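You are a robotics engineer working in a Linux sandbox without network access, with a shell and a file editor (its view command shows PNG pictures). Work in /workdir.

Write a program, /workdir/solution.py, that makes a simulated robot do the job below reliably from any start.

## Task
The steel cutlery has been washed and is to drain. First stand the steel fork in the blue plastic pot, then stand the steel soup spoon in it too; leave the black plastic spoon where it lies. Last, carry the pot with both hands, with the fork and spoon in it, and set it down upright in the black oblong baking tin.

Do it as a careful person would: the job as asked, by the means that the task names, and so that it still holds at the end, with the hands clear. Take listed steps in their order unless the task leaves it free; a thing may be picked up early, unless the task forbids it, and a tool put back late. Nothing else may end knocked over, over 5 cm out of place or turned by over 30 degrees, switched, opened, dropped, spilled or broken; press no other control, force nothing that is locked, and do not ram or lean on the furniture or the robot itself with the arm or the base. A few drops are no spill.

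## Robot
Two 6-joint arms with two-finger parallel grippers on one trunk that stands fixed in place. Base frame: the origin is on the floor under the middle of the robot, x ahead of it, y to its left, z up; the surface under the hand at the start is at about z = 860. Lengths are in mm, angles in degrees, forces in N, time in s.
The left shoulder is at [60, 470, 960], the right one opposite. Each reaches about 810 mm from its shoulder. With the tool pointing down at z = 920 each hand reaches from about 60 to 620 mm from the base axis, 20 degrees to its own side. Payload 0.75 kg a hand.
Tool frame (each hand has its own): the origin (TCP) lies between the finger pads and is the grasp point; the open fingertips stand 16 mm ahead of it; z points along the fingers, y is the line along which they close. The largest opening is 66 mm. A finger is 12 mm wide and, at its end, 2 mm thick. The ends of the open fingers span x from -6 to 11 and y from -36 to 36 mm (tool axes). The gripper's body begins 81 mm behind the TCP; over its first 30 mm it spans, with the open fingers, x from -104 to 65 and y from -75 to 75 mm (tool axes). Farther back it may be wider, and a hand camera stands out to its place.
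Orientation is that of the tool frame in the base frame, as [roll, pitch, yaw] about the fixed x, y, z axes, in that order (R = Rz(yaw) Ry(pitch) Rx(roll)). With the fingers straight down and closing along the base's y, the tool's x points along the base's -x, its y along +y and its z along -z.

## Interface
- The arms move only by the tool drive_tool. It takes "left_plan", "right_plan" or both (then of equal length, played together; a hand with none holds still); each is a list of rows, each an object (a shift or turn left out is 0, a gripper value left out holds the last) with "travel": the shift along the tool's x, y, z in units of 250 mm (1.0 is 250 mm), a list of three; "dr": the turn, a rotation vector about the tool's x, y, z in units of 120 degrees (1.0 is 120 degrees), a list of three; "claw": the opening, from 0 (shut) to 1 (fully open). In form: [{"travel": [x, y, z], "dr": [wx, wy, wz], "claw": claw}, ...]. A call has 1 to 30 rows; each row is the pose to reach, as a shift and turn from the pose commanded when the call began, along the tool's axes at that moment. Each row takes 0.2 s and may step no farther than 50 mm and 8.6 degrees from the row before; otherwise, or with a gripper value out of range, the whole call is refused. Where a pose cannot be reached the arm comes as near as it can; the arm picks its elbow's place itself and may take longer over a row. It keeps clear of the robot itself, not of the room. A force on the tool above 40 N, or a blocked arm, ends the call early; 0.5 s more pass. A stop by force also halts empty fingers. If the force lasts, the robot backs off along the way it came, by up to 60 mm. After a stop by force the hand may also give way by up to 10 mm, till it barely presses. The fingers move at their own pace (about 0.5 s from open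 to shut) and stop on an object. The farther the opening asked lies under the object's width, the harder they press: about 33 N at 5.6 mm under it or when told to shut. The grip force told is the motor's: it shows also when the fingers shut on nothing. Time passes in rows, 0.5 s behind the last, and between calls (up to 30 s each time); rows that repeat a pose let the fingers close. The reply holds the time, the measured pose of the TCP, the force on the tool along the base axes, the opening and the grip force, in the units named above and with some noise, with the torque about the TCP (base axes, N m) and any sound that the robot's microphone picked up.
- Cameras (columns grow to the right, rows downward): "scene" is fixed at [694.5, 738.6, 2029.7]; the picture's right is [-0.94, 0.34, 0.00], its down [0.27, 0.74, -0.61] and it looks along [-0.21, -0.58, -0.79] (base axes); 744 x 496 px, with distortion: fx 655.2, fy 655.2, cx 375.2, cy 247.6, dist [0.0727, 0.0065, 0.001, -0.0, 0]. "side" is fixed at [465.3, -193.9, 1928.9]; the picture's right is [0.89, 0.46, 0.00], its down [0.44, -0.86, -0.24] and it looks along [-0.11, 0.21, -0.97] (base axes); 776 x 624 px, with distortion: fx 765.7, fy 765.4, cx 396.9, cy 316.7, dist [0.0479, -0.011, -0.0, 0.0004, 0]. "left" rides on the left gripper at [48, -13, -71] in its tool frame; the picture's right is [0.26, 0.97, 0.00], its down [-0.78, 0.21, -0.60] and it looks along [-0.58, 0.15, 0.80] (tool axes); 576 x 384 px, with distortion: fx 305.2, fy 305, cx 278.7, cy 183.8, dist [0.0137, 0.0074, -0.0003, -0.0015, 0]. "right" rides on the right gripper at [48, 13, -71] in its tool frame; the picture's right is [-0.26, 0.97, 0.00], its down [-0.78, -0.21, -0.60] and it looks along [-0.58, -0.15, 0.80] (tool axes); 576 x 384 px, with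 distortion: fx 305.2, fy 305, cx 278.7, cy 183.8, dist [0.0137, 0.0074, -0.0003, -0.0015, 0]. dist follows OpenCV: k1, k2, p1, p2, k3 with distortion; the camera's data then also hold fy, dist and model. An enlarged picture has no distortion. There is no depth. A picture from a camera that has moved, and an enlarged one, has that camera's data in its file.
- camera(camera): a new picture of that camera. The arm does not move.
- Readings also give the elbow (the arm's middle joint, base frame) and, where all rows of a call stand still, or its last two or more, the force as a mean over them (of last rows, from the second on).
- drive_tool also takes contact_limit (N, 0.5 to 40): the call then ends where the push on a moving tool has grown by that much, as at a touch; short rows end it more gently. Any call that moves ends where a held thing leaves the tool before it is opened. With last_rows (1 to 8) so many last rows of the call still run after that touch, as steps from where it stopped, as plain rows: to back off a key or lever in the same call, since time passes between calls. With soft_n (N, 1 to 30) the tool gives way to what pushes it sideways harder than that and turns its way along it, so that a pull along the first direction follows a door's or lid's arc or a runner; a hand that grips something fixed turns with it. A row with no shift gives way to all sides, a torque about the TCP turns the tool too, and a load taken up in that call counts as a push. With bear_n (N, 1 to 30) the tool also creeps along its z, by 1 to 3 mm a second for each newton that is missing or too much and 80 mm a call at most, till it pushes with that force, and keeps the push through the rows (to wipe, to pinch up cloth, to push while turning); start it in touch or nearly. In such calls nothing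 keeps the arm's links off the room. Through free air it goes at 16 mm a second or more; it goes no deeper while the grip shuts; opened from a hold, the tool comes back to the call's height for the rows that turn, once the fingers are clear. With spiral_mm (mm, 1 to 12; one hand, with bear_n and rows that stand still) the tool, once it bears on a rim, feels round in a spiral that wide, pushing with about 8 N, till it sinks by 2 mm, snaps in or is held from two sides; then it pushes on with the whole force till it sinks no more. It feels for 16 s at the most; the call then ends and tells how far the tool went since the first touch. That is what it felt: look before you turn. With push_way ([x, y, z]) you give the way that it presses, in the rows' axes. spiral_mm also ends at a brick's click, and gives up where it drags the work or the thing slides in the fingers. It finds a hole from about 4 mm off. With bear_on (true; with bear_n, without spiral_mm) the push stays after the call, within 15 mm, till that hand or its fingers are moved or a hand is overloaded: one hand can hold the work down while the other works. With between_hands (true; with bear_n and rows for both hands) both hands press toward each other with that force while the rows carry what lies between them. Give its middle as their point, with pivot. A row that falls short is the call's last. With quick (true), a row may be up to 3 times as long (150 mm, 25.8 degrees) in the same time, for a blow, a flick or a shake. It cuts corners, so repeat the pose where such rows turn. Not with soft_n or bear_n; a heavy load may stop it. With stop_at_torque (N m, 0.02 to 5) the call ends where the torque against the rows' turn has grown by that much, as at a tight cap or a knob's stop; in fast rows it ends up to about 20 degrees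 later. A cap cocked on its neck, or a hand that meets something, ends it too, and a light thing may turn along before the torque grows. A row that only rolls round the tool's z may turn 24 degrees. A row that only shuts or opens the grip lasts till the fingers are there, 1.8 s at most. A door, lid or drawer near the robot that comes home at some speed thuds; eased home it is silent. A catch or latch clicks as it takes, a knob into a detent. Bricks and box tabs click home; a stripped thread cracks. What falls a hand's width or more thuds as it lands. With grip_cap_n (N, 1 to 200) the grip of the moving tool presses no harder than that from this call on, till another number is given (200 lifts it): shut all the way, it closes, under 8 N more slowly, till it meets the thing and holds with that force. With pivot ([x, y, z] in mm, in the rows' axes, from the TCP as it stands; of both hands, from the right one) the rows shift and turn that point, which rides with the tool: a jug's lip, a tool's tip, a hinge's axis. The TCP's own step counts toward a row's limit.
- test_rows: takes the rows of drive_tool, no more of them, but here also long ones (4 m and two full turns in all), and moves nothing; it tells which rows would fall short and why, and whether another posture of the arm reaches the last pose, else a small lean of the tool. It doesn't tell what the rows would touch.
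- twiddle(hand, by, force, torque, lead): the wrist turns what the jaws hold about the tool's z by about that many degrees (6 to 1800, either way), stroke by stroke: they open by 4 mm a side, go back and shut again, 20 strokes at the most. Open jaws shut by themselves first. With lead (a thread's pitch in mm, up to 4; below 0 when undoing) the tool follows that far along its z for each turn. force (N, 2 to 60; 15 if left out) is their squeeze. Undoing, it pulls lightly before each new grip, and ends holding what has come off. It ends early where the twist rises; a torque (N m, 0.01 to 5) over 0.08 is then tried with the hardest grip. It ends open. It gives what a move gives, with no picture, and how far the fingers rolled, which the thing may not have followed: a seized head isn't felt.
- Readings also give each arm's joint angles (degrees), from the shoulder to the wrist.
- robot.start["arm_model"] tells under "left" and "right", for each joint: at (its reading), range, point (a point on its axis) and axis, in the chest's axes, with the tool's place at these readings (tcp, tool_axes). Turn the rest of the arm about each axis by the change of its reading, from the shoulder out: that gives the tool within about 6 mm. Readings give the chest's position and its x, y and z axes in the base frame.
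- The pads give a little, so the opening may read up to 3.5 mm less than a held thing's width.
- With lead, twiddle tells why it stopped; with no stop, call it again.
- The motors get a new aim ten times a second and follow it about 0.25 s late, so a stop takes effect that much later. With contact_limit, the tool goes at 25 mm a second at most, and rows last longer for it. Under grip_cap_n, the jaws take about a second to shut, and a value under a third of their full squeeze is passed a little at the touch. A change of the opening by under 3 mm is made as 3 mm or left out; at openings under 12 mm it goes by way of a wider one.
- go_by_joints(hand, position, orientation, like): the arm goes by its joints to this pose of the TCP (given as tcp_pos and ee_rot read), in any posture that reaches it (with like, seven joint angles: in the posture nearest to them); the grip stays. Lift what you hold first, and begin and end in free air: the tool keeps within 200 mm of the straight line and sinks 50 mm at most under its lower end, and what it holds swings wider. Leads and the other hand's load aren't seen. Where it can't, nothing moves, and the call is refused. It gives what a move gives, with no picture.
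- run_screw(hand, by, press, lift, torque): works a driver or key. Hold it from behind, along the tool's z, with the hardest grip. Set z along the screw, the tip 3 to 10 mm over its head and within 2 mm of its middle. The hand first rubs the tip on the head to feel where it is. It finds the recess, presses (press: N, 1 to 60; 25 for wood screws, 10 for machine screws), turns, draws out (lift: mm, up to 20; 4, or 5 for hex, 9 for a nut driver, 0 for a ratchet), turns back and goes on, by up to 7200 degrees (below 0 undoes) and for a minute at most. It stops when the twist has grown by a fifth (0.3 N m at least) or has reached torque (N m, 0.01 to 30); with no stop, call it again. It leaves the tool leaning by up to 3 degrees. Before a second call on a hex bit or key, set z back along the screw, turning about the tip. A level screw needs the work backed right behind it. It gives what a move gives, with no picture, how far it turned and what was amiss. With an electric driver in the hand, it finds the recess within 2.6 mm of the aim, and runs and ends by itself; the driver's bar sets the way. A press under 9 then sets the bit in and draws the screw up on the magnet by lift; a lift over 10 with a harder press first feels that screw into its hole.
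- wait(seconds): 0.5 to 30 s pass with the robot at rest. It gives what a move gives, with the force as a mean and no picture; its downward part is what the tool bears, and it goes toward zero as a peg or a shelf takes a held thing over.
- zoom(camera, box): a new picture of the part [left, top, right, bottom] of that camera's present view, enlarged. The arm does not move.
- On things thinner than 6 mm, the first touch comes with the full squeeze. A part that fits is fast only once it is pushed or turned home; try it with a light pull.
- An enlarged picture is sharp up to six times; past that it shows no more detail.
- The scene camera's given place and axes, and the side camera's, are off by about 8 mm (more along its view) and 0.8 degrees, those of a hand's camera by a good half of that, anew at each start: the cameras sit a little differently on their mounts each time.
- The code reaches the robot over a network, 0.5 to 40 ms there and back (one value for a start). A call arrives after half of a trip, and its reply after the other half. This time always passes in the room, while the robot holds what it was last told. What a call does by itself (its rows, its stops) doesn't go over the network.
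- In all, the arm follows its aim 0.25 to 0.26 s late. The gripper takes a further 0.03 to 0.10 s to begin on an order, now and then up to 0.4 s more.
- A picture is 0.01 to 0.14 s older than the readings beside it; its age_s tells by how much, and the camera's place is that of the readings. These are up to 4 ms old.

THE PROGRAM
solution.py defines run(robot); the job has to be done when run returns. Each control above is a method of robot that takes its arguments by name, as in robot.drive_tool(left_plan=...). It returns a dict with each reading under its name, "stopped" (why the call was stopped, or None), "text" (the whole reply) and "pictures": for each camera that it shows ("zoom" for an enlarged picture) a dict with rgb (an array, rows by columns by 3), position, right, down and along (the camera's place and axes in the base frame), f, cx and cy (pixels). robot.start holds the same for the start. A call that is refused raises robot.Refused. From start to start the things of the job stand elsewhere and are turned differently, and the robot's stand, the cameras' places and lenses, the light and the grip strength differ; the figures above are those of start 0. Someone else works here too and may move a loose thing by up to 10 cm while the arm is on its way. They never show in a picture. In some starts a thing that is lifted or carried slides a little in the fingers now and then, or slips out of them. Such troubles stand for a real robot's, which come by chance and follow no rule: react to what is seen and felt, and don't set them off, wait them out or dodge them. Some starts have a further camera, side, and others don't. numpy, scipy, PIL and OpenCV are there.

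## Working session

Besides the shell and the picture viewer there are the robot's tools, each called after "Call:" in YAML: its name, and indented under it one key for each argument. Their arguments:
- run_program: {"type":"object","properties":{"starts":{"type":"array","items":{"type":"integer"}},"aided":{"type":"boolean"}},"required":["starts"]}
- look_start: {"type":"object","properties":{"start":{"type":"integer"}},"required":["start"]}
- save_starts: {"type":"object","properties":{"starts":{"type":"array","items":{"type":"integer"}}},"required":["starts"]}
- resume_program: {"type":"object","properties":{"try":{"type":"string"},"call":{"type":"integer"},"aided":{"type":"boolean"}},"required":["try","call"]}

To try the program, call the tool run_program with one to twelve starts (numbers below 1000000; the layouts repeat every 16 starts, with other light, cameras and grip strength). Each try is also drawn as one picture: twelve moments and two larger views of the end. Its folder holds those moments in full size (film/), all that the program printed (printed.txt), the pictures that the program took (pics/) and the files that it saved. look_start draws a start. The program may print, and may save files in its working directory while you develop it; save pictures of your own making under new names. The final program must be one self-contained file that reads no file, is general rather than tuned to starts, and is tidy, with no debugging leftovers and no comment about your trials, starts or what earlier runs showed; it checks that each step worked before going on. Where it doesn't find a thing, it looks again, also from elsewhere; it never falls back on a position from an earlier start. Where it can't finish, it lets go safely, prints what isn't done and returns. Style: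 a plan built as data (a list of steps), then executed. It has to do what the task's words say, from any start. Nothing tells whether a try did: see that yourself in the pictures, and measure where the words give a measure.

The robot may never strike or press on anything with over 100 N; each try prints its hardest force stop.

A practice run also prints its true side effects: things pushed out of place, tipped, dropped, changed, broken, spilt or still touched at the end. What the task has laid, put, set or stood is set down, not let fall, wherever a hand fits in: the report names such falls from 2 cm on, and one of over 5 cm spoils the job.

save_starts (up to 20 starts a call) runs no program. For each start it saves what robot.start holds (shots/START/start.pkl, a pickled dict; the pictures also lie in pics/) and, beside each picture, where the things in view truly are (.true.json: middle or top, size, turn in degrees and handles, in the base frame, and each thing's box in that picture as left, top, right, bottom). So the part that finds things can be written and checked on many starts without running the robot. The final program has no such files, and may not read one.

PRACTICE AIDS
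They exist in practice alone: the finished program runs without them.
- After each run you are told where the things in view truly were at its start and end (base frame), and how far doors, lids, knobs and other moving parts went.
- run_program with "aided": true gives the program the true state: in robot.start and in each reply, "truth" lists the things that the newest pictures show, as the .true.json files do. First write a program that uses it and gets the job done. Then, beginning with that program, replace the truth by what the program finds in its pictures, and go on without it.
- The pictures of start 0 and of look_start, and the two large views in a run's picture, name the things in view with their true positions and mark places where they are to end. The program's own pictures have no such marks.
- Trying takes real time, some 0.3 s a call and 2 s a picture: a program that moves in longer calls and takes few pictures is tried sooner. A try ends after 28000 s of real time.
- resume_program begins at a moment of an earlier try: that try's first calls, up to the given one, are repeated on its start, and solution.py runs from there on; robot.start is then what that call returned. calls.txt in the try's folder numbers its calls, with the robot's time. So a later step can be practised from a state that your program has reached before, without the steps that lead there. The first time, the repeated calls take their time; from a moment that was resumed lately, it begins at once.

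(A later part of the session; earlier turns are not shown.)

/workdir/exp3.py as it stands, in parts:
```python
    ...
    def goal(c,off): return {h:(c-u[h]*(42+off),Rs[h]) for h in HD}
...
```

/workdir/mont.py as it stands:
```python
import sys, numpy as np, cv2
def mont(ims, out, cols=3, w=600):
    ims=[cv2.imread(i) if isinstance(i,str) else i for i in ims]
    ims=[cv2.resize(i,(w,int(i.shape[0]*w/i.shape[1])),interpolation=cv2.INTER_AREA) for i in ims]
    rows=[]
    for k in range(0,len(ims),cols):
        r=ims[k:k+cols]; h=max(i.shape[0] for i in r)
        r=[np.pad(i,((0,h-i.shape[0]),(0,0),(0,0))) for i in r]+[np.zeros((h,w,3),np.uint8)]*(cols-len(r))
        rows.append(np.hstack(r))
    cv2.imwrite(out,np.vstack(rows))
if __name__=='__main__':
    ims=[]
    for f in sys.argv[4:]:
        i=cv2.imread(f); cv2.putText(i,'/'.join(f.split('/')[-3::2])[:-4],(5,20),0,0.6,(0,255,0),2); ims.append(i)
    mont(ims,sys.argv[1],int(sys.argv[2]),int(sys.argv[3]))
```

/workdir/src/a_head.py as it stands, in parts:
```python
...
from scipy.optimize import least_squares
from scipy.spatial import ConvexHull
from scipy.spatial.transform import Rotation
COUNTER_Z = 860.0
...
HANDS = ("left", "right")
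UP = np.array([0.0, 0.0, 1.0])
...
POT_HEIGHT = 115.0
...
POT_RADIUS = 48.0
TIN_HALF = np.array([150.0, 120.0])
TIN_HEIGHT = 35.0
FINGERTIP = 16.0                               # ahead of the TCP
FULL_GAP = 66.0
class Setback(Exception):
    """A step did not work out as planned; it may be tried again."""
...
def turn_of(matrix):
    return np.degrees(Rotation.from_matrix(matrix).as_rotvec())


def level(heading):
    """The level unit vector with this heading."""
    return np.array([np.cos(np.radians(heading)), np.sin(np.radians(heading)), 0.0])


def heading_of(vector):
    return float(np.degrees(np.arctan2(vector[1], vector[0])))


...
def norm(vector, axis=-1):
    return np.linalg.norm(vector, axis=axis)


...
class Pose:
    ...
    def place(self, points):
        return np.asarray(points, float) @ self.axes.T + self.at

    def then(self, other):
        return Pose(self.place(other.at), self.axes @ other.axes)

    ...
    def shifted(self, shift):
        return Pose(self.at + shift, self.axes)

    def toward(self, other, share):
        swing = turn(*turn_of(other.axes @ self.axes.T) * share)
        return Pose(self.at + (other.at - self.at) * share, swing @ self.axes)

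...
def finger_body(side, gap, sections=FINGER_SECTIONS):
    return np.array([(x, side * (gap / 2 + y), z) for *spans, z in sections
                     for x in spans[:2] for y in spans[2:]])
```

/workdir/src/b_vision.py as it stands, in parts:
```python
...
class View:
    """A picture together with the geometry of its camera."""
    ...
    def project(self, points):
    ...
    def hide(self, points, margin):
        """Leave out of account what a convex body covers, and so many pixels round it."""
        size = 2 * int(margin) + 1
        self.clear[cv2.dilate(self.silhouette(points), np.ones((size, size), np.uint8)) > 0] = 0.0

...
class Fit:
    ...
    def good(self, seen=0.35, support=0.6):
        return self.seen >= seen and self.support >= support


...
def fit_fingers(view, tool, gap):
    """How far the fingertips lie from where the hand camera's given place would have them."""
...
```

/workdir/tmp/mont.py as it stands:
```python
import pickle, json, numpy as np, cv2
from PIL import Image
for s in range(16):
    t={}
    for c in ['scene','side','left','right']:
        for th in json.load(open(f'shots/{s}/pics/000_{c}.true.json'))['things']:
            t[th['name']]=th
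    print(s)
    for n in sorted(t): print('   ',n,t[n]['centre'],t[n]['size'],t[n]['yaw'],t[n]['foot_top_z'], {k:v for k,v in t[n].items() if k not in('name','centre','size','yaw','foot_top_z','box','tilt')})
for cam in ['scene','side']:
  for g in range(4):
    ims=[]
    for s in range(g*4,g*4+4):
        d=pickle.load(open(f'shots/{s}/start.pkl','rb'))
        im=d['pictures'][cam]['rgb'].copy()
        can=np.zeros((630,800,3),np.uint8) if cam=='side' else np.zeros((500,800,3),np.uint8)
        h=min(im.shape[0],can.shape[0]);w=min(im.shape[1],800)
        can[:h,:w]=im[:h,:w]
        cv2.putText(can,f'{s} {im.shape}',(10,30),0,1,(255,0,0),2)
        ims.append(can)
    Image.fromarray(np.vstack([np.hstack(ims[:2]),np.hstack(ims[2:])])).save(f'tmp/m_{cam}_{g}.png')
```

```bash
cd /workdir; cat > src/c_arm.py <<'E'

# ---------------------------------------------------------------- arms

def box_points(*spans, pitch=14.0):
    grids = [np.linspace(low, high, int(np.ceil((high - low) / pitch)) + 1) for low, high in spans]
    return np.array(list(product(*grids)))


# The hand without its fingers, in tool axes: rail, carriage, motor, housing and camera.
HAND_BODY = np.vstack([
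    box_points((-22, 22), (-76, 76), (-102, -76)),
    box_points((-36, 33), (-40, 40), (-104, -90)),
    box_points((-38, 28), (-28, 28), (-200, -104), pitch=22),
    box_points((-116, -36), (-24, 24), (-142, -103), pitch=18),
    box_points((22, 66), (-23, 23), (-96, -68)),
])
LINK_RADIUS = 48.0
STIFFNESS = np.array([2.8, 5.0, 6.0, 1.5, 2.5, 1.0])       # N m for a degree, shoulder to wrist


def hand_points(gap):
    fingers = [finger_body(side, gap).reshape(-1, 4, 3) for side in (-1, 1)]
    return np.vstack([HAND_BODY] + [np.linspace(a, b, 6).reshape(-1, 3)
                                    for finger in fingers for a, b in zip(finger, finger[1:])])


def about(axis, angle):
    c, s = np.cos(np.radians(angle)), np.sin(np.radians(angle))
    if axis == "z":
        return np.array([[c, -s, 0], [s, c, 0], [0, 0, 1]])
    return np.array([[c, 0, s], [0, 1, 0], [-s, 0, c]])


def pointing(heading, pitch=0.0):
    """Tool axes with the fingers down and -x toward the heading, then swung toward it by pitch."""
    return about("z", heading) @ about("y", 180.0 - pitch)


class Arm:
    """One arm's kinematics, and what was last asked of it."""

    def __init__(self, hand, start):
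        model = start["arm_model"][hand]
        chest = Pose(np.array(start["chest position"]), np.array(start["chest axes"]).T)
        shoulder, elbow, wrist, tcp = chest.place([model["point"][i] for i in (1, 3, 5)] + [model["tcp"]])
        self.hand, self.side = hand, 1.0 if hand == "right" else -1.0
        self.shoulder = shoulder
        self.upper, self.fore, self.tool = norm(elbow - shoulder), norm(wrist - elbow), norm(tcp - wrist)
        self.crank = np.degrees(np.arccos((elbow - shoulder)[2] / self.upper)) - model["at"][1]
        self.limits = np.delete(np.array(model["range"]), 2, 0)
        self.read(start)
        self.forget_aim()
        self.claw = 1.0

    def read(self, reply):
        axes = Rotation.from_euler("xyz", reply[self.hand + "_ee_rot"], degrees=True).as_matrix()
        self.pose = Pose(np.array(reply[self.hand + "_tcp_pos"], float), axes)
        self.joints = np.delete(np.array(reply[self.hand + "_joint angles"], float), 2)
        self.gap = reply[self.hand + "_finger_gap"]

    def forget_aim(self):
        """After a stop the robot is commanded to where it is."""
        self.command, self.aim = self.pose, self.joints
        self.sense, self.push = np.zeros(6), np.zeros(3)

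    def skeleton(self, joints):
        """The elbow, the wrist and the tool's pose."""
        waist = about("z", self.side * joints[0])
        elbow = self.shoulder + waist @ about("y", joints[1] + self.crank)[:, 2] * self.upper
        axes = waist @ about("y", joints[1] + joints[2])
        wrist = elbow + axes[:, 2] * self.fore
        axes = axes @ about("z", self.side * joints[3]) @ about("y", joints[4]) @ about("z", self.side * joints[5])
        return elbow, wrist, Pose(wrist + axes[:, 2] * self.tool, axes)

    def forward(self, joints):
        return self.skeleton(joints)[2]

    def stretch(self, pose):
        return norm(pose.at - pose.axes[:, 2] * self.tool - self.shoulder)

    def inverse(self, pose):
        """The joint angles for a pose, elbow up and wrist bent forward; None where out of reach."""
        way = pose.at - pose.axes[:, 2] * self.tool - self.shoulder
        far = norm(way)
        if not 90.0 < far < self.upper + self.fore - 4.0:
            return None
        slope = np.arccos(way[2] / far)
        upper = slope - np.arccos((self.upper ** 2 + far ** 2 - self.fore ** 2) / (2 * self.upper * far))
        fore = slope + np.arccos((self.fore ** 2 + far ** 2 - self.upper ** 2) / (2 * self.fore * far))
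        waist, upper, fore = heading_of(way), np.degrees(upper) - self.crank, np.degrees(fore)
        rest = (about("z", waist) @ about("y", fore)).T @ pose.axes
        roll, bend, spin = np.degrees([np.arctan2(rest[1, 2], rest[0, 2]), np.arccos(np.clip(rest[2, 2], -1, 1)),
                                       np.arctan2(rest[2, 1], -rest[2, 0])])
        return np.array([self.side * waist, upper, fore - upper, self.side * roll, bend, self.side * spin])

    def leeway(self, poses):
        """The fewest degrees that the joints keep from their limits and from a straight wrist."""
        joints = [self.inverse(pose) for pose in poses]
        if any(each is None for each in joints) or np.abs(np.diff(joints, axis=0)).max(initial=0) > 90:
            return -90.0
        joints = np.array(joints)
        return min((joints - self.limits[:, 0]).min(), (self.limits[:, 1] - joints).min(), joints[:, 4].min() - 15)

    def lag(self, joints):
        """How far the joints rest from their command: sag by gravity, and friction against the last motion."""
        upper, fore = np.radians([joints[1] + self.crank, joints[1] + joints[2]])
        outward = self.forward(joints).axes[:, 2] @ level(self.side * joints[0])
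        load = np.sin(upper) + 0.6 * np.sin(fore) + 0.1 * outward
        sag = np.array([0.0, 0.17 + 1.03 * load, 0.4, 0.0, 0.06, 0.0])
        friction = np.array([0.14, 0.52 + 0.52 * load, 0.37, 0.14, 0.22, 0.1])
        return sag - 0.92 * friction * self.sense

    def command_for(self, joints):
        """The pose to command so that the arm comes to these joint angles, pressing with self.push."""
        self.sense = np.clip(self.sense + (joints - self.aim) / 0.06, -1.0, 1.0)
        self.aim = joints
        offset = -self.lag(joints)
        if self.push.any():
            at = self.forward(joints).at
            levers = np.array([self.forward(joints + step).at - at for step in np.eye(6) * 0.1]) / np.radians(100.0)
            offset += levers @ self.push / STIFFNESS
        return self.forward(np.clip(joints + offset, *self.limits.T))

    def line(self, goal, step):
        """Joint angles along the straight way from the present aim to a pose."""
        begin = self.forward(self.aim)
        count = int(max(norm(goal.at - begin.at) / step, norm(turn_of(goal.axes @ begin.axes.T)) / 5.0)) + 1
        path = [self.inverse(begin.toward(goal, share)) for share in np.linspace(0, 1, count + 1)[1:]]
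        if any(joints is None for joints in path) or np.abs(np.diff([self.aim, *path], axis=0)).max() > 60:
            raise Setback(f"the {self.hand} hand cannot reach that far")
        return path

    def links(self, joints):
        elbow, wrist, _ = self.skeleton(joints)
        return np.vstack([np.linspace(self.shoulder, elbow, 8)[3:], np.linspace(elbow, wrist, 10)])


@dataclass
class Room:
    """What is known to stand in the hands' way."""
    pot: Pose = None
    tin: Pose = None
    standing: dict = field(default_factory=dict)           # kind of piece: the heading of its lean

    def clearance(self, points):
        gaps = [np.full(len(points), 200.0)]
        if self.pot is not None:
            local = points - self.pot.at
            gaps.append(outside(norm(local[:, :2]) - POT_RADIUS, local[:, 2] - POT_HEIGHT))
            for heading in self.standing.values():
                handle = np.linspace(level(heading) * 40 + UP * POT_HEIGHT, level(heading) * 72 + UP * 178, 5)
                gaps.append(norm(local[:, None] - handle).min(1) - 22.0)
        if self.tin is not None:
            local = self.tin.inverse().place(points)
            gaps.append(outside(*(np.abs(local[:, :2]) - TIN_HALF).T, local[:, 2] - TIN_HEIGHT))
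        return np.min(gaps, 0)


def outside(*excesses):
    """The signed distance from a solid, from how far a point lies beyond each of its bounds."""
    excesses = np.stack(excesses, -1)
    return norm(np.maximum(excesses, 0.0)) + np.minimum(excesses.max(-1), 0.0)


class Rig:
    """The robot's two arms and its cameras."""

    def __init__(self, robot):
        self.robot = robot
        self.arms = {hand: Arm(hand, robot.start) for hand in HANDS}
        self.fixed_cameras = [name for name in ("scene", "side") if name in robot.start["pictures"]]
        self.wide = {name: View(robot.start["pictures"][name]) for name in self.fixed_cameras}
        self.mount_errors = {hand: [] for hand in HANDS}
        for hand, arm in self.arms.items():
            self.hand_view(arm, robot.start["pictures"][hand])

    def other(self, arm):
        return self.arms["left" if arm.hand == "right" else "right"]

    def drive(self, paths, claw=None, hold=1, **options):
        """Play joint paths, one to an arm, together."""
        count = max(len(path) for path in paths.values())
        commands = {}
        for arm, path in paths.items():
            path = np.array([arm.aim, *path])
            marks = np.linspace(0, len(path) - 1, count + 1)
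            path = np.array([np.interp(marks, np.arange(len(path)), column) for column in path.T]).T
            first = path[0] + np.clip(path[1] - path[0], -0.13, 0.13)      # takes up the friction
            commands[arm] = [arm.command] + [arm.command_for(joints) for joints in (first, *path[1:])]
            arm.claw = arm.claw if claw is None else float(np.clip(claw, 0.0, 1.0))
        rows = []
        for index in range(count + 1):
            steps = [poses[index].inverse().then(poses[index + 1]) for poses in commands.values()]
            parts = int(max(max(norm(step.at) / 45.0, norm(turn_of(step.axes)) / 8.0) for step in steps)) + 1
            rows += [{arm: poses[index].toward(poses[index + 1], (part + 1) / parts) for arm, poses in commands.items()}
                     for part in range(parts)]
        rows += rows[-1:] * hold
        for begin in range(0, len(rows), 30):
            self.send(rows[begin:begin + 30], options)

    def send(self, rows, options):
        plans = {}
        for arm in rows[0]:
            steps = [arm.command.inverse().then(row[arm]) for row in rows]
            plans[arm.hand + "_plan"] = [{"travel": (step.at / 250.0).tolist(), "claw": arm.claw,
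                                          "dr": (turn_of(step.axes) / 120.0).tolist()} for step in steps]
        reply = self.robot.drive_tool(**plans, **options)
        for arm in self.arms.values():
            arm.read(reply)
        for arm, pose in rows[-1].items():
            arm.command = pose
            if reply["stopped"]:
                arm.forget_aim()
        if reply["stopped"]:
            raise Setback(reply["stopped"])

    def move(self, goals, step=25.0, **options):
        """Go straight to a pose with each of these arms."""
        self.drive({arm: arm.line(goal, step) for arm, goal in goals.items()}, **options)

    def settle(self, goals, step=15.0, within=2.0, **options):
        """Go straight to the poses, and make up for what the readings show to be missing."""
        self.move(goals, step, **options)
        for _ in range(2):
            misses = {arm: goal.at - arm.pose.at for arm, goal in goals.items()}
            if max(norm(miss) for miss in misses.values()) < within:
                break
            self.move({arm: arm.forward(arm.aim).shifted(np.clip(miss, -6, 6)) for arm, miss in misses.items()})

    def grip(self, arms, claw, **options):
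        self.drive({arm: [arm.aim] for arm in arms}, claw=claw, hold=5, **options)

    def path_clearance(self, arm, path, room, load=()):
        """The least distance of the arm, its hand and its load from the room and from the other arm."""
        other = self.other(arm)
        bodies = ((cKDTree(other.forward(other.aim).place(hand_points(FULL_GAP))), 10.0),
                  (cKDTree(other.links(other.aim)), LINK_RADIUS + 10.0))
        shape = np.vstack([hand_points(arm.gap), *load])
        hand = np.vstack([arm.forward(joints).place(shape) for joints in path])
        links = np.vstack([arm.links(joints) for joints in path])
        gaps = []
        for points, radius in ((hand, 0.0), (links, LINK_RADIUS)):
            gaps += [room.clearance(points).min() - radius, points[:, 2].min() - COUNTER_Z - radius]
            gaps += [tree.query(points, distance_upper_bound=200.0)[0].min() - girth - radius for tree, girth in bodies]
        return min(gaps)

    def route(self, arm, begin, end, room, load=()):
        """A path through joint space, arched as high as it needs to be, and its clearance."""
        span = np.abs(end - begin)
        count = int(max(span[:3].max() / 3.0, span[3:].sum() / 7.0, 3))
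        shares = (1 - np.cos(np.linspace(0, np.pi, int(1.3 * count) + 1)))[:, None] / 2
        wanted = min(self.path_clearance(arm, [begin, end], room, load) - 3.0, 40.0)
        routes = []
        for arch in (0.0, 8.0, 16.0, 26.0):
            path = begin + (end - begin) * shares - arch * np.sqrt(np.sin(np.pi * shares).clip(0)) * np.eye(6)[1]
            path = np.clip(path, *(arm.limits + [2.0, -2.0]).T)
            routes.append((self.path_clearance(arm, path[::2], room, load), path[1:]))
            if routes[-1][0] >= wanted:
                break
        return max(routes, key=lambda route: route[0])

    def travel(self, arm, goal, room, load=(), **options):
        """Go through free air to a pose, however the wrist has to turn for it."""
        end = arm.inverse(goal)
        if end is None:
            raise Setback(f"the {arm.hand} hand cannot reach that far")
        clearance, path = self.route(arm, arm.aim, end, room, load)
        if clearance < min(8.0, self.path_clearance(arm, [arm.aim], room, load) - 3.0):
            raise Setback(f"no clear way for the {arm.hand} hand")
        self.drive({arm: path}, **options)

    def look(self, camera):
        picture = self.robot.camera(camera=camera)["pictures"][camera]
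        return self.hand_view(self.arms[camera], picture) if camera in HANDS else View(picture)

    def look_closely(self, camera, points):
        """An enlarged picture of these points from a fixed camera; None if they are out of its view."""
        wide = self.wide[camera]
        pixels, size = wide.project(points), wide.clear.shape[::-1]
        low, high = np.clip([pixels.min(0), pixels.max(0)], 0, size).astype(int)
        if (high - low).min() < 20:
            return None
        return View(self.robot.zoom(camera=camera, box=[*low.tolist(), *high.tolist()])["pictures"]["zoom"])

    def hand_view(self, arm, picture):
        """A hand camera's view, set right by where it shows the fingertips, with the fingers left out."""
        view, errors = View(picture), self.mount_errors[arm.hand]
        if arm.gap > 30.0 and arm.gap > arm.claw * FULL_GAP - 2.0 and arm.gap < arm.claw * FULL_GAP + 2.0:
            fit = fit_fingers(view, arm.pose, arm.gap)
            if fit.good(0.9, 0.75):
                errors.append(arm.pose.inverse().then(fit.pose).place([0, 0, FINGERTIP]) - [0, 0, FINGERTIP])
        if errors:
            view.eye -= arm.pose.axes @ np.median(errors, 0)
        for side in (-1, 1):
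            view.hide(arm.pose.place(finger_body(side, arm.gap)), 4 if errors else 14)
        return view

E
sed -i 's/^from scipy.spatial import ConvexHull/from scipy.spatial import ConvexHull, cKDTree/' src/a_head.py
cat > tmp/tf.py <<'E'
import sys,pickle,json,time; sys.path.insert(0,'.')
exec(open('src/a_head.py').read()+open('src/b_vision.py').read()+open('src/c_arm.py').read())
np.set_printoptions(precision=1,suppress=True,linewidth=170)
from mont import mont
ims=[];E=[]
for s in range(16):
    d=pickle.load(open(f'shots/{s}/start.pkl','rb')); o=f'{s}'
    for h in HANDS:
        arm=Arm(h,d); v=View(d['pictures'][h]); f=fit_fingers(v,arm.pose,arm.gap)
        rel=arm.pose.inverse().then(f.pose); e=rel.place([0,0,16])-[0,0,16]; E.append(e)
        o+=f' {h} {e} {turn_of(rel.axes)} seen {f.seen:.2f} sup {f.support:.2f} cam {arm.pose.inverse().place(v.eye)}'
        if s in (0,5,9):
            im=v.rgb.astype(np.uint8).copy()
            for side in (-1,1):
                cv2.polylines(im,[cv2.convexHull(np.round(v.project(f.pose.place(finger_body(side,arm.gap)))).astype(np.int32))],True,(0,255,0),1)
            ims.append(im[...,::-1])
    print(o)
print(np.mean(E,0),np.std(E,0)); print(arm.upper,arm.fore,arm.tool,arm.crank)
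mont(ims,'tmp/a.png',3,576)
E
python3 tmp/tf.py
```

```text
0 left [ 3.5  5.1 12.8] [-0.3 -0.2  1.7] seen 1.00 sup 0.78 cam [ 47.4 -12.9 -71.6] right [ 4.9  0.3 -6. ] [-0.   0.1  0.5] seen 1.00 sup 0.64 cam [ 47.8  12.9 -71.6]
1 left [ 2.4 -1.  -7.6] [-0.   0.   0.1] seen 1.00 sup 0.68 cam [ 47.4 -12.6 -71.9] right [2.1 0.6 1.8] [ 0.1  0.3 -0.3] seen 1.00 sup 0.87 cam [ 48.   12.5 -71.2]
2 left [  5.9   5.4 -12.7] [-0.4 -0.1  1.5] seen 1.00 sup 0.67 cam [ 49.  -12.8 -71.9] right [7.1 3.8 0.1] [ 0.4  0.1 -0.7] seen 1.00 sup 0.87 cam [ 49.4  13.  -70.9]
3 left [ 1.4  2.5 -4.5] [-0.3 -0.1  0.4] seen 1.00 sup 0.78 cam [ 48.7 -12.5 -71.5] right [  6.3  -0.6 -30.2] [-0.  -0.1 -0.2] seen 0.97 sup 0.33 cam [ 48.   12.9 -71.4]
4 left [  9.4  -1.5 -11.8] [ 0.1 -0.3 -1.2] seen 1.00 sup 0.65 cam [ 47.6 -12.9 -71.8] right [ 5.2  2.  -3.1] [ 0.3 -0.2 -0.6] seen 1.00 sup 0.87 cam [ 47.8  12.7 -71.2]
5 left [ 6.9  2.9 -7.5] [-0.1 -0.2  0. ] seen 1.00 sup 0.88 cam [ 48.7 -12.8 -71.7] right [  8.6   0.4 -11.1] [ 0.  -0.2  0.2] seen 1.00 sup 0.88 cam [ 47.9  13.  -71.5]
6 left [ 3.8 -1.7 -7.2] [ 0.4  0.2 -0. ] seen 1.00 sup 0.58 cam [ 48.5 -12.9 -71.8] right [  5.1   0.6 -11.4] [ 0.9 -0.4 -1.9] seen 1.00 sup 0.71 cam [ 48.4  12.7 -71.5]
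7 left [ 7.8  2.9 -5.1] [-0.3 -0.3  0.7] seen 1.00 sup 0.70 cam [ 48.7 -13.3 -71.7] right [ 10.8   0.3 -14.2] [ 0.4 -0.3 -0.5] seen 1.00 sup 0.88 cam [ 48.2  12.6 -71.4]
8 left [ 2.8 -2.7 -4.5] [-0.4  0.   0.6] seen 1.00 sup 0.71 cam [ 48.3 -13.3 -71.5] right [ 2.6 -1.8 -6.7] [ 0.2 -0.4 -0.6] seen 1.00 sup 0.73 cam [ 48.5  12.5 -71.7]
9 left [ 5.2 -0.7 -4.2] [-0.2  0.3  0.3] seen 1.00 sup 0.87 cam [ 47.8 -13.5 -72. ] right [ 10.4   0.2 -11.5] [ 0.1  0.1 -0.1] seen 1.00 sup 0.88 cam [ 48.1  12.8 -71.6]
10 left [  6.6  -1.2 -14.7] [ 0.4  0.1 -0.9] seen 1.00 sup 0.77 cam [ 48.2 -12.  -71.5] right [-0.3 -0.7 -6.8] [ 0.1  0.1 -0.2] seen 1.00 sup 0.88 cam [ 47.8  12.7 -71.8]
11 left [-0.2 -4.   0.2] [0.2 0.2 0.1] seen 1.00 sup 0.85 cam [ 47.7 -13.4 -71.3] right [ 7.3  0.8 -7.1] [ 0.2  0.3 -0.1] seen 1.00 sup 0.88 cam [ 48.2  12.5 -71.3]
12 left [-0.2 -3.7 -8.5] [-0.2 -0.   0.1] seen 1.00 sup 0.68 cam [ 47.5 -13.3 -72. ] right [ 2.2  0.2 -9.9] [0.2 0.1 0.1] seen 1.00 sup 0.88 cam [ 48.   12.4 -71.1]
13 left [ 1.2 -5.  -2.8] [0.1 0.1 0.1] seen 1.00 sup 0.85 cam [ 47.7 -13.4 -71.8] right [ 3.8 -0.6  1.3] [ 0.  -0.1 -0. ] seen 1.00 sup 0.83 cam [ 48.   12.6 -71.3]
14 left [  3.9  -3.6 -27.4] [-0.1 -0.2 -0.3] seen 0.95 sup 0.26 cam [ 48.7 -12.3 -72. ] right [ 5.9  1.3 -1.8] [ 0.1  0.1 -0.1] seen 1.00 sup 0.87 cam [ 48.2  13.  -71.7]
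15 left [ 1.3  2.  -2.8] [-0.3 -0.3  0.8] seen 1.00 sup 0.76 cam [ 48.2 -13.4 -71.4] right [ 0.5  1.6 -8.5] [-0.  -0.4 -0.9] seen 1.00 sup 0.81 cam [ 48.3  12.8 -71.2]
[ 4.5  0.1 -7.3] [3.  2.5 7.8]
305.8840793503316 299.96361446015425 199.71634885506998 11.223554126561048
```

View /workdir/tmp/a.png

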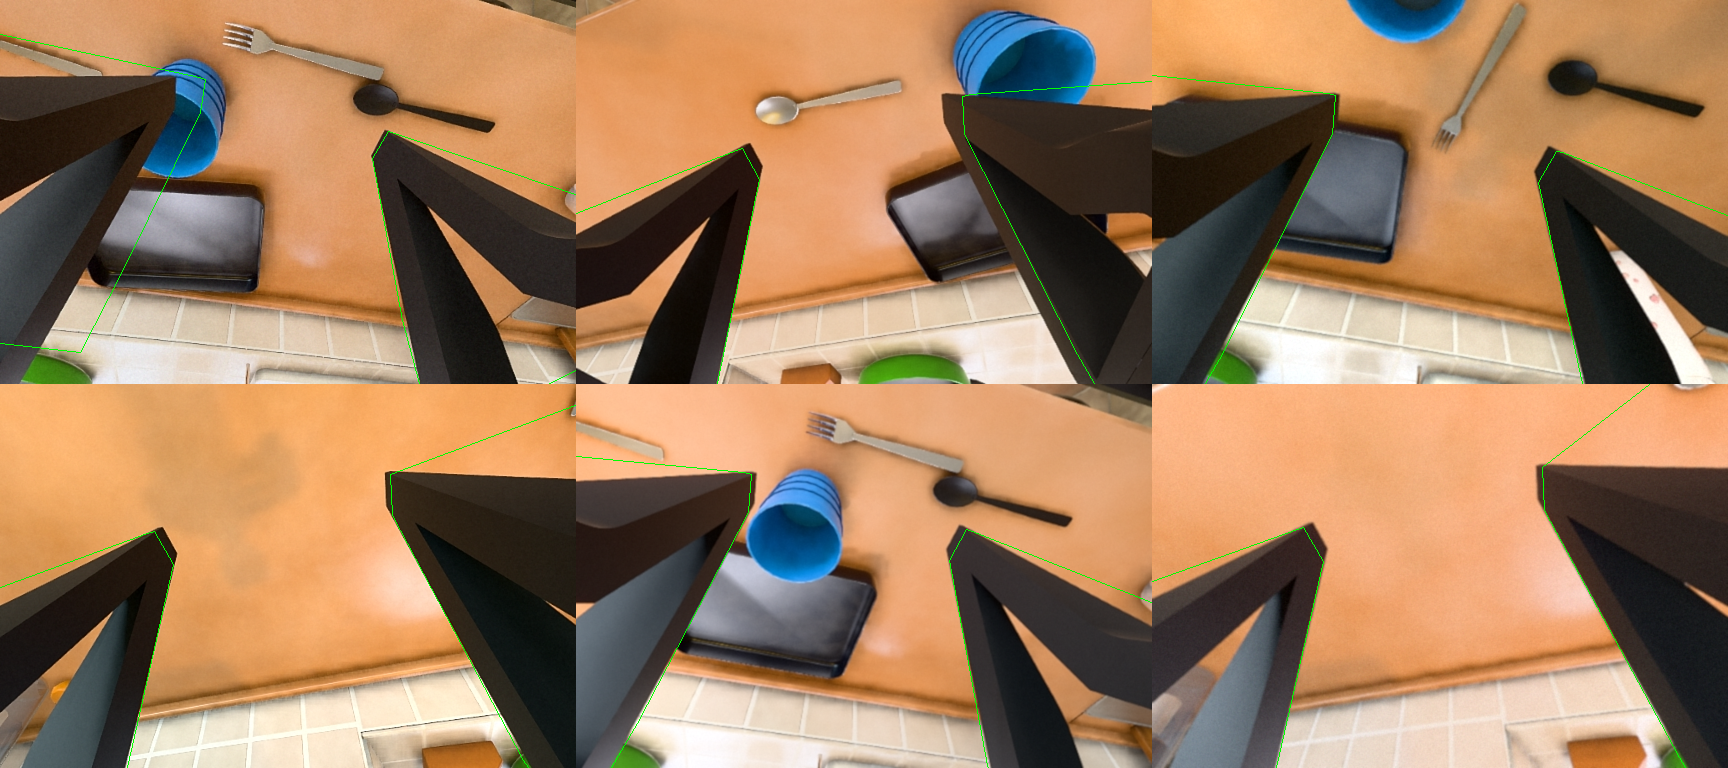

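```bash
cd /workdir && ls -la . src tmp runs && cat src/a_head.py
```

```text
.:
total 68
drwxr-xr-x  8 agent agent 4096 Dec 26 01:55 .
drwxr-xr-x 22 root  root  4096 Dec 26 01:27 ..
-rw-r--r--  1 agent agent 5182 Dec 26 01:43 devlib.py
-rw-r--r--  1 agent agent 1637 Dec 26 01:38 exp1.py
-rw-r--r--  1 agent agent  776 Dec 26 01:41 exp2.py
-rw-r--r--  1 agent agent 1554 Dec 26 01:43 exp3.py
-rw-r--r--  1 agent agent 1169 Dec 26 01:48 exp4.py
-rw-r--r--  1 agent agent  747 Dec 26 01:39 mont.py
drwxr-xr-x  2 agent agent 4096 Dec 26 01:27 pics
drwxr-xr-x  9 agent agent 4096 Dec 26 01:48 runs
drwxr-xr-x 18 agent agent 4096 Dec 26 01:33 shots
-rw-r--r--  1 agent agent 6351 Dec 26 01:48 solution.py
drwxr-xr-x  2 agent agent 4096 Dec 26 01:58 src
drwxr-xr-x  3 agent agent 4096 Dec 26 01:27 start0
drwxr-xr-x  2 agent agent 4096 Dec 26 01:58 tmp

runs:
total 36
drwxr-xr-x 9 agent agent 4096 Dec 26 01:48 .
drwxr-xr-x 8 agent agent 4096 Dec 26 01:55 ..
drwxr-xr-x 4 agent agent 4096 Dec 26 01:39 002_start0
drwxr-xr-x 4 agent agent 4096 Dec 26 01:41 003_start0
drwxr-xr-x 4 agent agent 4096 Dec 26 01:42 004_start0
drwxr-xr-x 4 agent agent 4096 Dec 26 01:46 005_start0
drwxr-xr-x 4 agent agent 4096 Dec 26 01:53 006_start0
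drwxr-xr-x 4 agent agent 4096 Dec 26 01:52 006_start1
drwxr-xr-x 4 agent agent 4096 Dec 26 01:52 006_start2

src:
total 48
drwxr-xr-x 2 agent agent  4096 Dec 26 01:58 .
drwxr-xr-x 8 agent agent  4096 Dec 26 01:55 ..
-rw-r--r-- 1 agent agent  4641 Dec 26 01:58 a_head.py
-rw-r--r-- 1 agent agent 13752 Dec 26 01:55 b_vision.py
-rw-r--r-- 1 agent agent 15263 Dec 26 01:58 c_arm.py

tmp:
total 24344
drwxr-xr-x 2 agent agent    4096 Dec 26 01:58 .
drwxr-xr-x 8 agent agent    4096 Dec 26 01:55 ..
-rw-r--r-- 1 agent agent 1799268 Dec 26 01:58 a.png
-rw-r--r-- 1 agent agent 1692751 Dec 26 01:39 b.png
-rw-r--r-- 1 agent agent    1204 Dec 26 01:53 fr.py
-rw-r--r-- 1 agent agent    1294 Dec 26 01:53 gr.py
-rw-r--r-- 1 agent agent 2010190 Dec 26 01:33 m_scene_0.png
-rw-r--r-- 1 agent agent 1969918 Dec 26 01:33 m_scene_1.png
-rw-r--r-- 1 agent agent 1956379 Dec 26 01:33 m_scene_2.png
-rw-r--r-- 1 agent agent 2110206 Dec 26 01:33 m_scene_3.png
-rw-r--r-- 1 agent agent 3572520 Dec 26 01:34 m_side.png
-rw-r--r-- 1 agent agent 2512153 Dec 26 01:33 m_side_0.png
-rw-r--r-- 1 agent agent 2515748 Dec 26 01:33 m_side_1.png
-rw-r--r-- 1 agent agent 2374418 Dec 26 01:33 m_side_2.png
-rw-r--r-- 1 agent agent 2338922 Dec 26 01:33 m_side_3.png
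-rw-r--r-- 1 agent agent    1027 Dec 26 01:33 mont.py
-rw-r--r-- 1 agent agent     411 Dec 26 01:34 mont2.py
-rw-r--r-- 1 agent agent     514 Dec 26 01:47 p2.py
-rw-r--r-- 1 agent agent    1764 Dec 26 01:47 potfit.py
-rw-r--r-- 1 agent agent     917 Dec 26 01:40 rect1.py
-rw-r--r-- 1 agent agent     948 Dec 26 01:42 rect2.py
-rw-r--r-- 1 agent agent    1039 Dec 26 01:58 tf.py
-rw-r--r-- 1 agent agent    1245 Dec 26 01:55 tv.py
"""Stand the steel fork and the steel soup spoon in the blue pot, then carry the pot
with both hands into the baking tin.

The fixed cameras tell roughly where things are.  Every touch is then aimed with the
hand's own camera, because only that shares the errors of the arm's readings.
Lengths are in mm, angles in degrees, forces in N.
"""
from copy import copy
from dataclasses import dataclass, field, replace
from itertools import product

import cv2
import numpy as np
from scipy.fft import irfft2, rfft2
from scipy.optimize import least_squares
from scipy.spatial import ConvexHull, cKDTree
from scipy.spatial.transform import Rotation

COUNTER_Z = 860.0
WORK_AREA = (150.0, 780.0, -480.0, 520.0)      # x from, x to, y from, y to
HANDS = ("left", "right")
UP = np.array([0.0, 0.0, 1.0])

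PIECE_LENGTH = 190.0
PIECE_TOP = 5.0                                # a lying handle's upper face over the counter
POT_HEIGHT = 115.0
POT_FLOOR = 7.0
POT_PROFILE = ((0.0, 39.8), (23.0, 43.0), (46.0, 45.3), (69.0, 46.8), (92.0, 47.7), (115.0, 47.5))
POT_RADIUS = 48.0
TIN_HALF = np.array([150.0, 120.0])
TIN_HEIGHT = 35.0
FINGERTIP = 16.0                               # ahead of the TCP
FULL_GAP = 66.0


class Setback(Exception):
    """A step did not work out as planned; it may be tried again."""


# ---------------------------------------------------------------- geometry

def turn(*rotvec):
    return Rotation.from_rotvec(np.radians(rotvec)).as_matrix()


def turn_of(matrix):
    return np.degrees(Rotation.from_matrix(matrix).as_rotvec())


def level(heading):
    """The level unit vector with this heading."""
    return np.array([np.cos(np.radians(heading)), np.sin(np.radians(heading)), 0.0])


def heading_of(vector):
    return float(np.degrees(np.arctan2(vector[1], vector[0])))


def wrapped(angle):
    return (angle + 180.0) % 360.0 - 180.0


def norm(vector, axis=-1):
    return np.linalg.norm(vector, axis=axis)


@dataclass
class Pose:
    at: np.ndarray
    axes: np.ndarray = field(default_factory=lambda: np.eye(3))

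    def place(self, points):
        return np.asarray(points, float) @ self.axes.T + self.at

    def then(self, other):
        return Pose(self.place(other.at), self.axes @ other.axes)

    def inverse(self):
        return Pose(-self.at @ self.axes, self.axes.T)

    def shifted(self, shift):
        return Pose(self.at + shift, self.axes)

    def toward(self, other, share):
        swing = turn(*turn_of(other.axes @ self.axes.T) * share)
        return Pose(self.at + (other.at - self.at) * share, swing @ self.axes)

    @property
    def heading(self):
        return heading_of(self.axes[:, 0])

    @property
    def tilt(self):
        return float(np.degrees(np.arccos(np.clip(self.axes[2, 2], -1.0, 1.0))))


def on_counter(x, y, heading=0.0, height=0.0):
    return Pose(np.array([x, y, COUNTER_Z + height]), turn(0, 0, heading))


def ring(radius, height, count=36):
    angles = np.linspace(0, 2 * np.pi, count, endpoint=False)
    return np.stack([radius * np.cos(angles), radius * np.sin(angles), np.full(count, height)], 1)


def rounded_box(half, corner, height):
    circle = ring(corner, height, 24) @ turn(0, 0, 7.5).T
    return circle + np.sign(circle) * [*(half - corner), 0.0]


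def mirrored(side):
    """A closed flat outline, anticlockwise, from the half of it that has y > 0."""
    side = np.asarray(side, float)
    return np.pad(np.vstack([side * [1, -1], side[::-1]]), ((0, 0), (0, 1)))


def bowl(middle, length, width):
    angles = np.radians(np.linspace(168, 6, 14))
    return list(zip(middle + length * np.cos(angles), width * np.sin(angles)))


# A piece of cutlery has its origin at the end of its handle and its x toward its head.
HANDLE = [(0, 5.0), (2.5, 7.3), (38, 7.3), (134, 3.2)]
OUTLINES = {
    "fork": mirrored(HANDLE + [(150.5, 12.3), (159, 12.3), (190, 11.3)]),
    "spoon": mirrored(HANDLE + bowl(162, 28, 19.2)),
    "black spoon": mirrored(HANDLE + bowl(170, 30, 20.5)),
}
TINES_FROM = 159.0
# The pot and the tin have their origin in the middle of their foot.
POT_BODY = np.vstack([ring(radius, height) for height, radius in POT_PROFILE])
TIN_BODY = np.vstack([rounded_box(TIN_HALF, 25.0, TIN_HEIGHT), rounded_box(TIN_HALF - 4, 21.0, 2.0)])
# x from, x to, y from and y to (both beyond the pad) and z of sections through a finger.
FINGER_SECTIONS = ((-6.0, 6.0, 0.0, 2.0, 16.0), (-25.5, 17.0, 4.5, 26.0, -38.0), (-29.0, 29.0, 5.5, 27.0, -55.0))


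def finger_body(side, gap, sections=FINGER_SECTIONS):
    return np.array([(x, side * (gap / 2 + y), z) for *spans, z in sections
                     for x in spans[:2] for y in spans[2:]])
```

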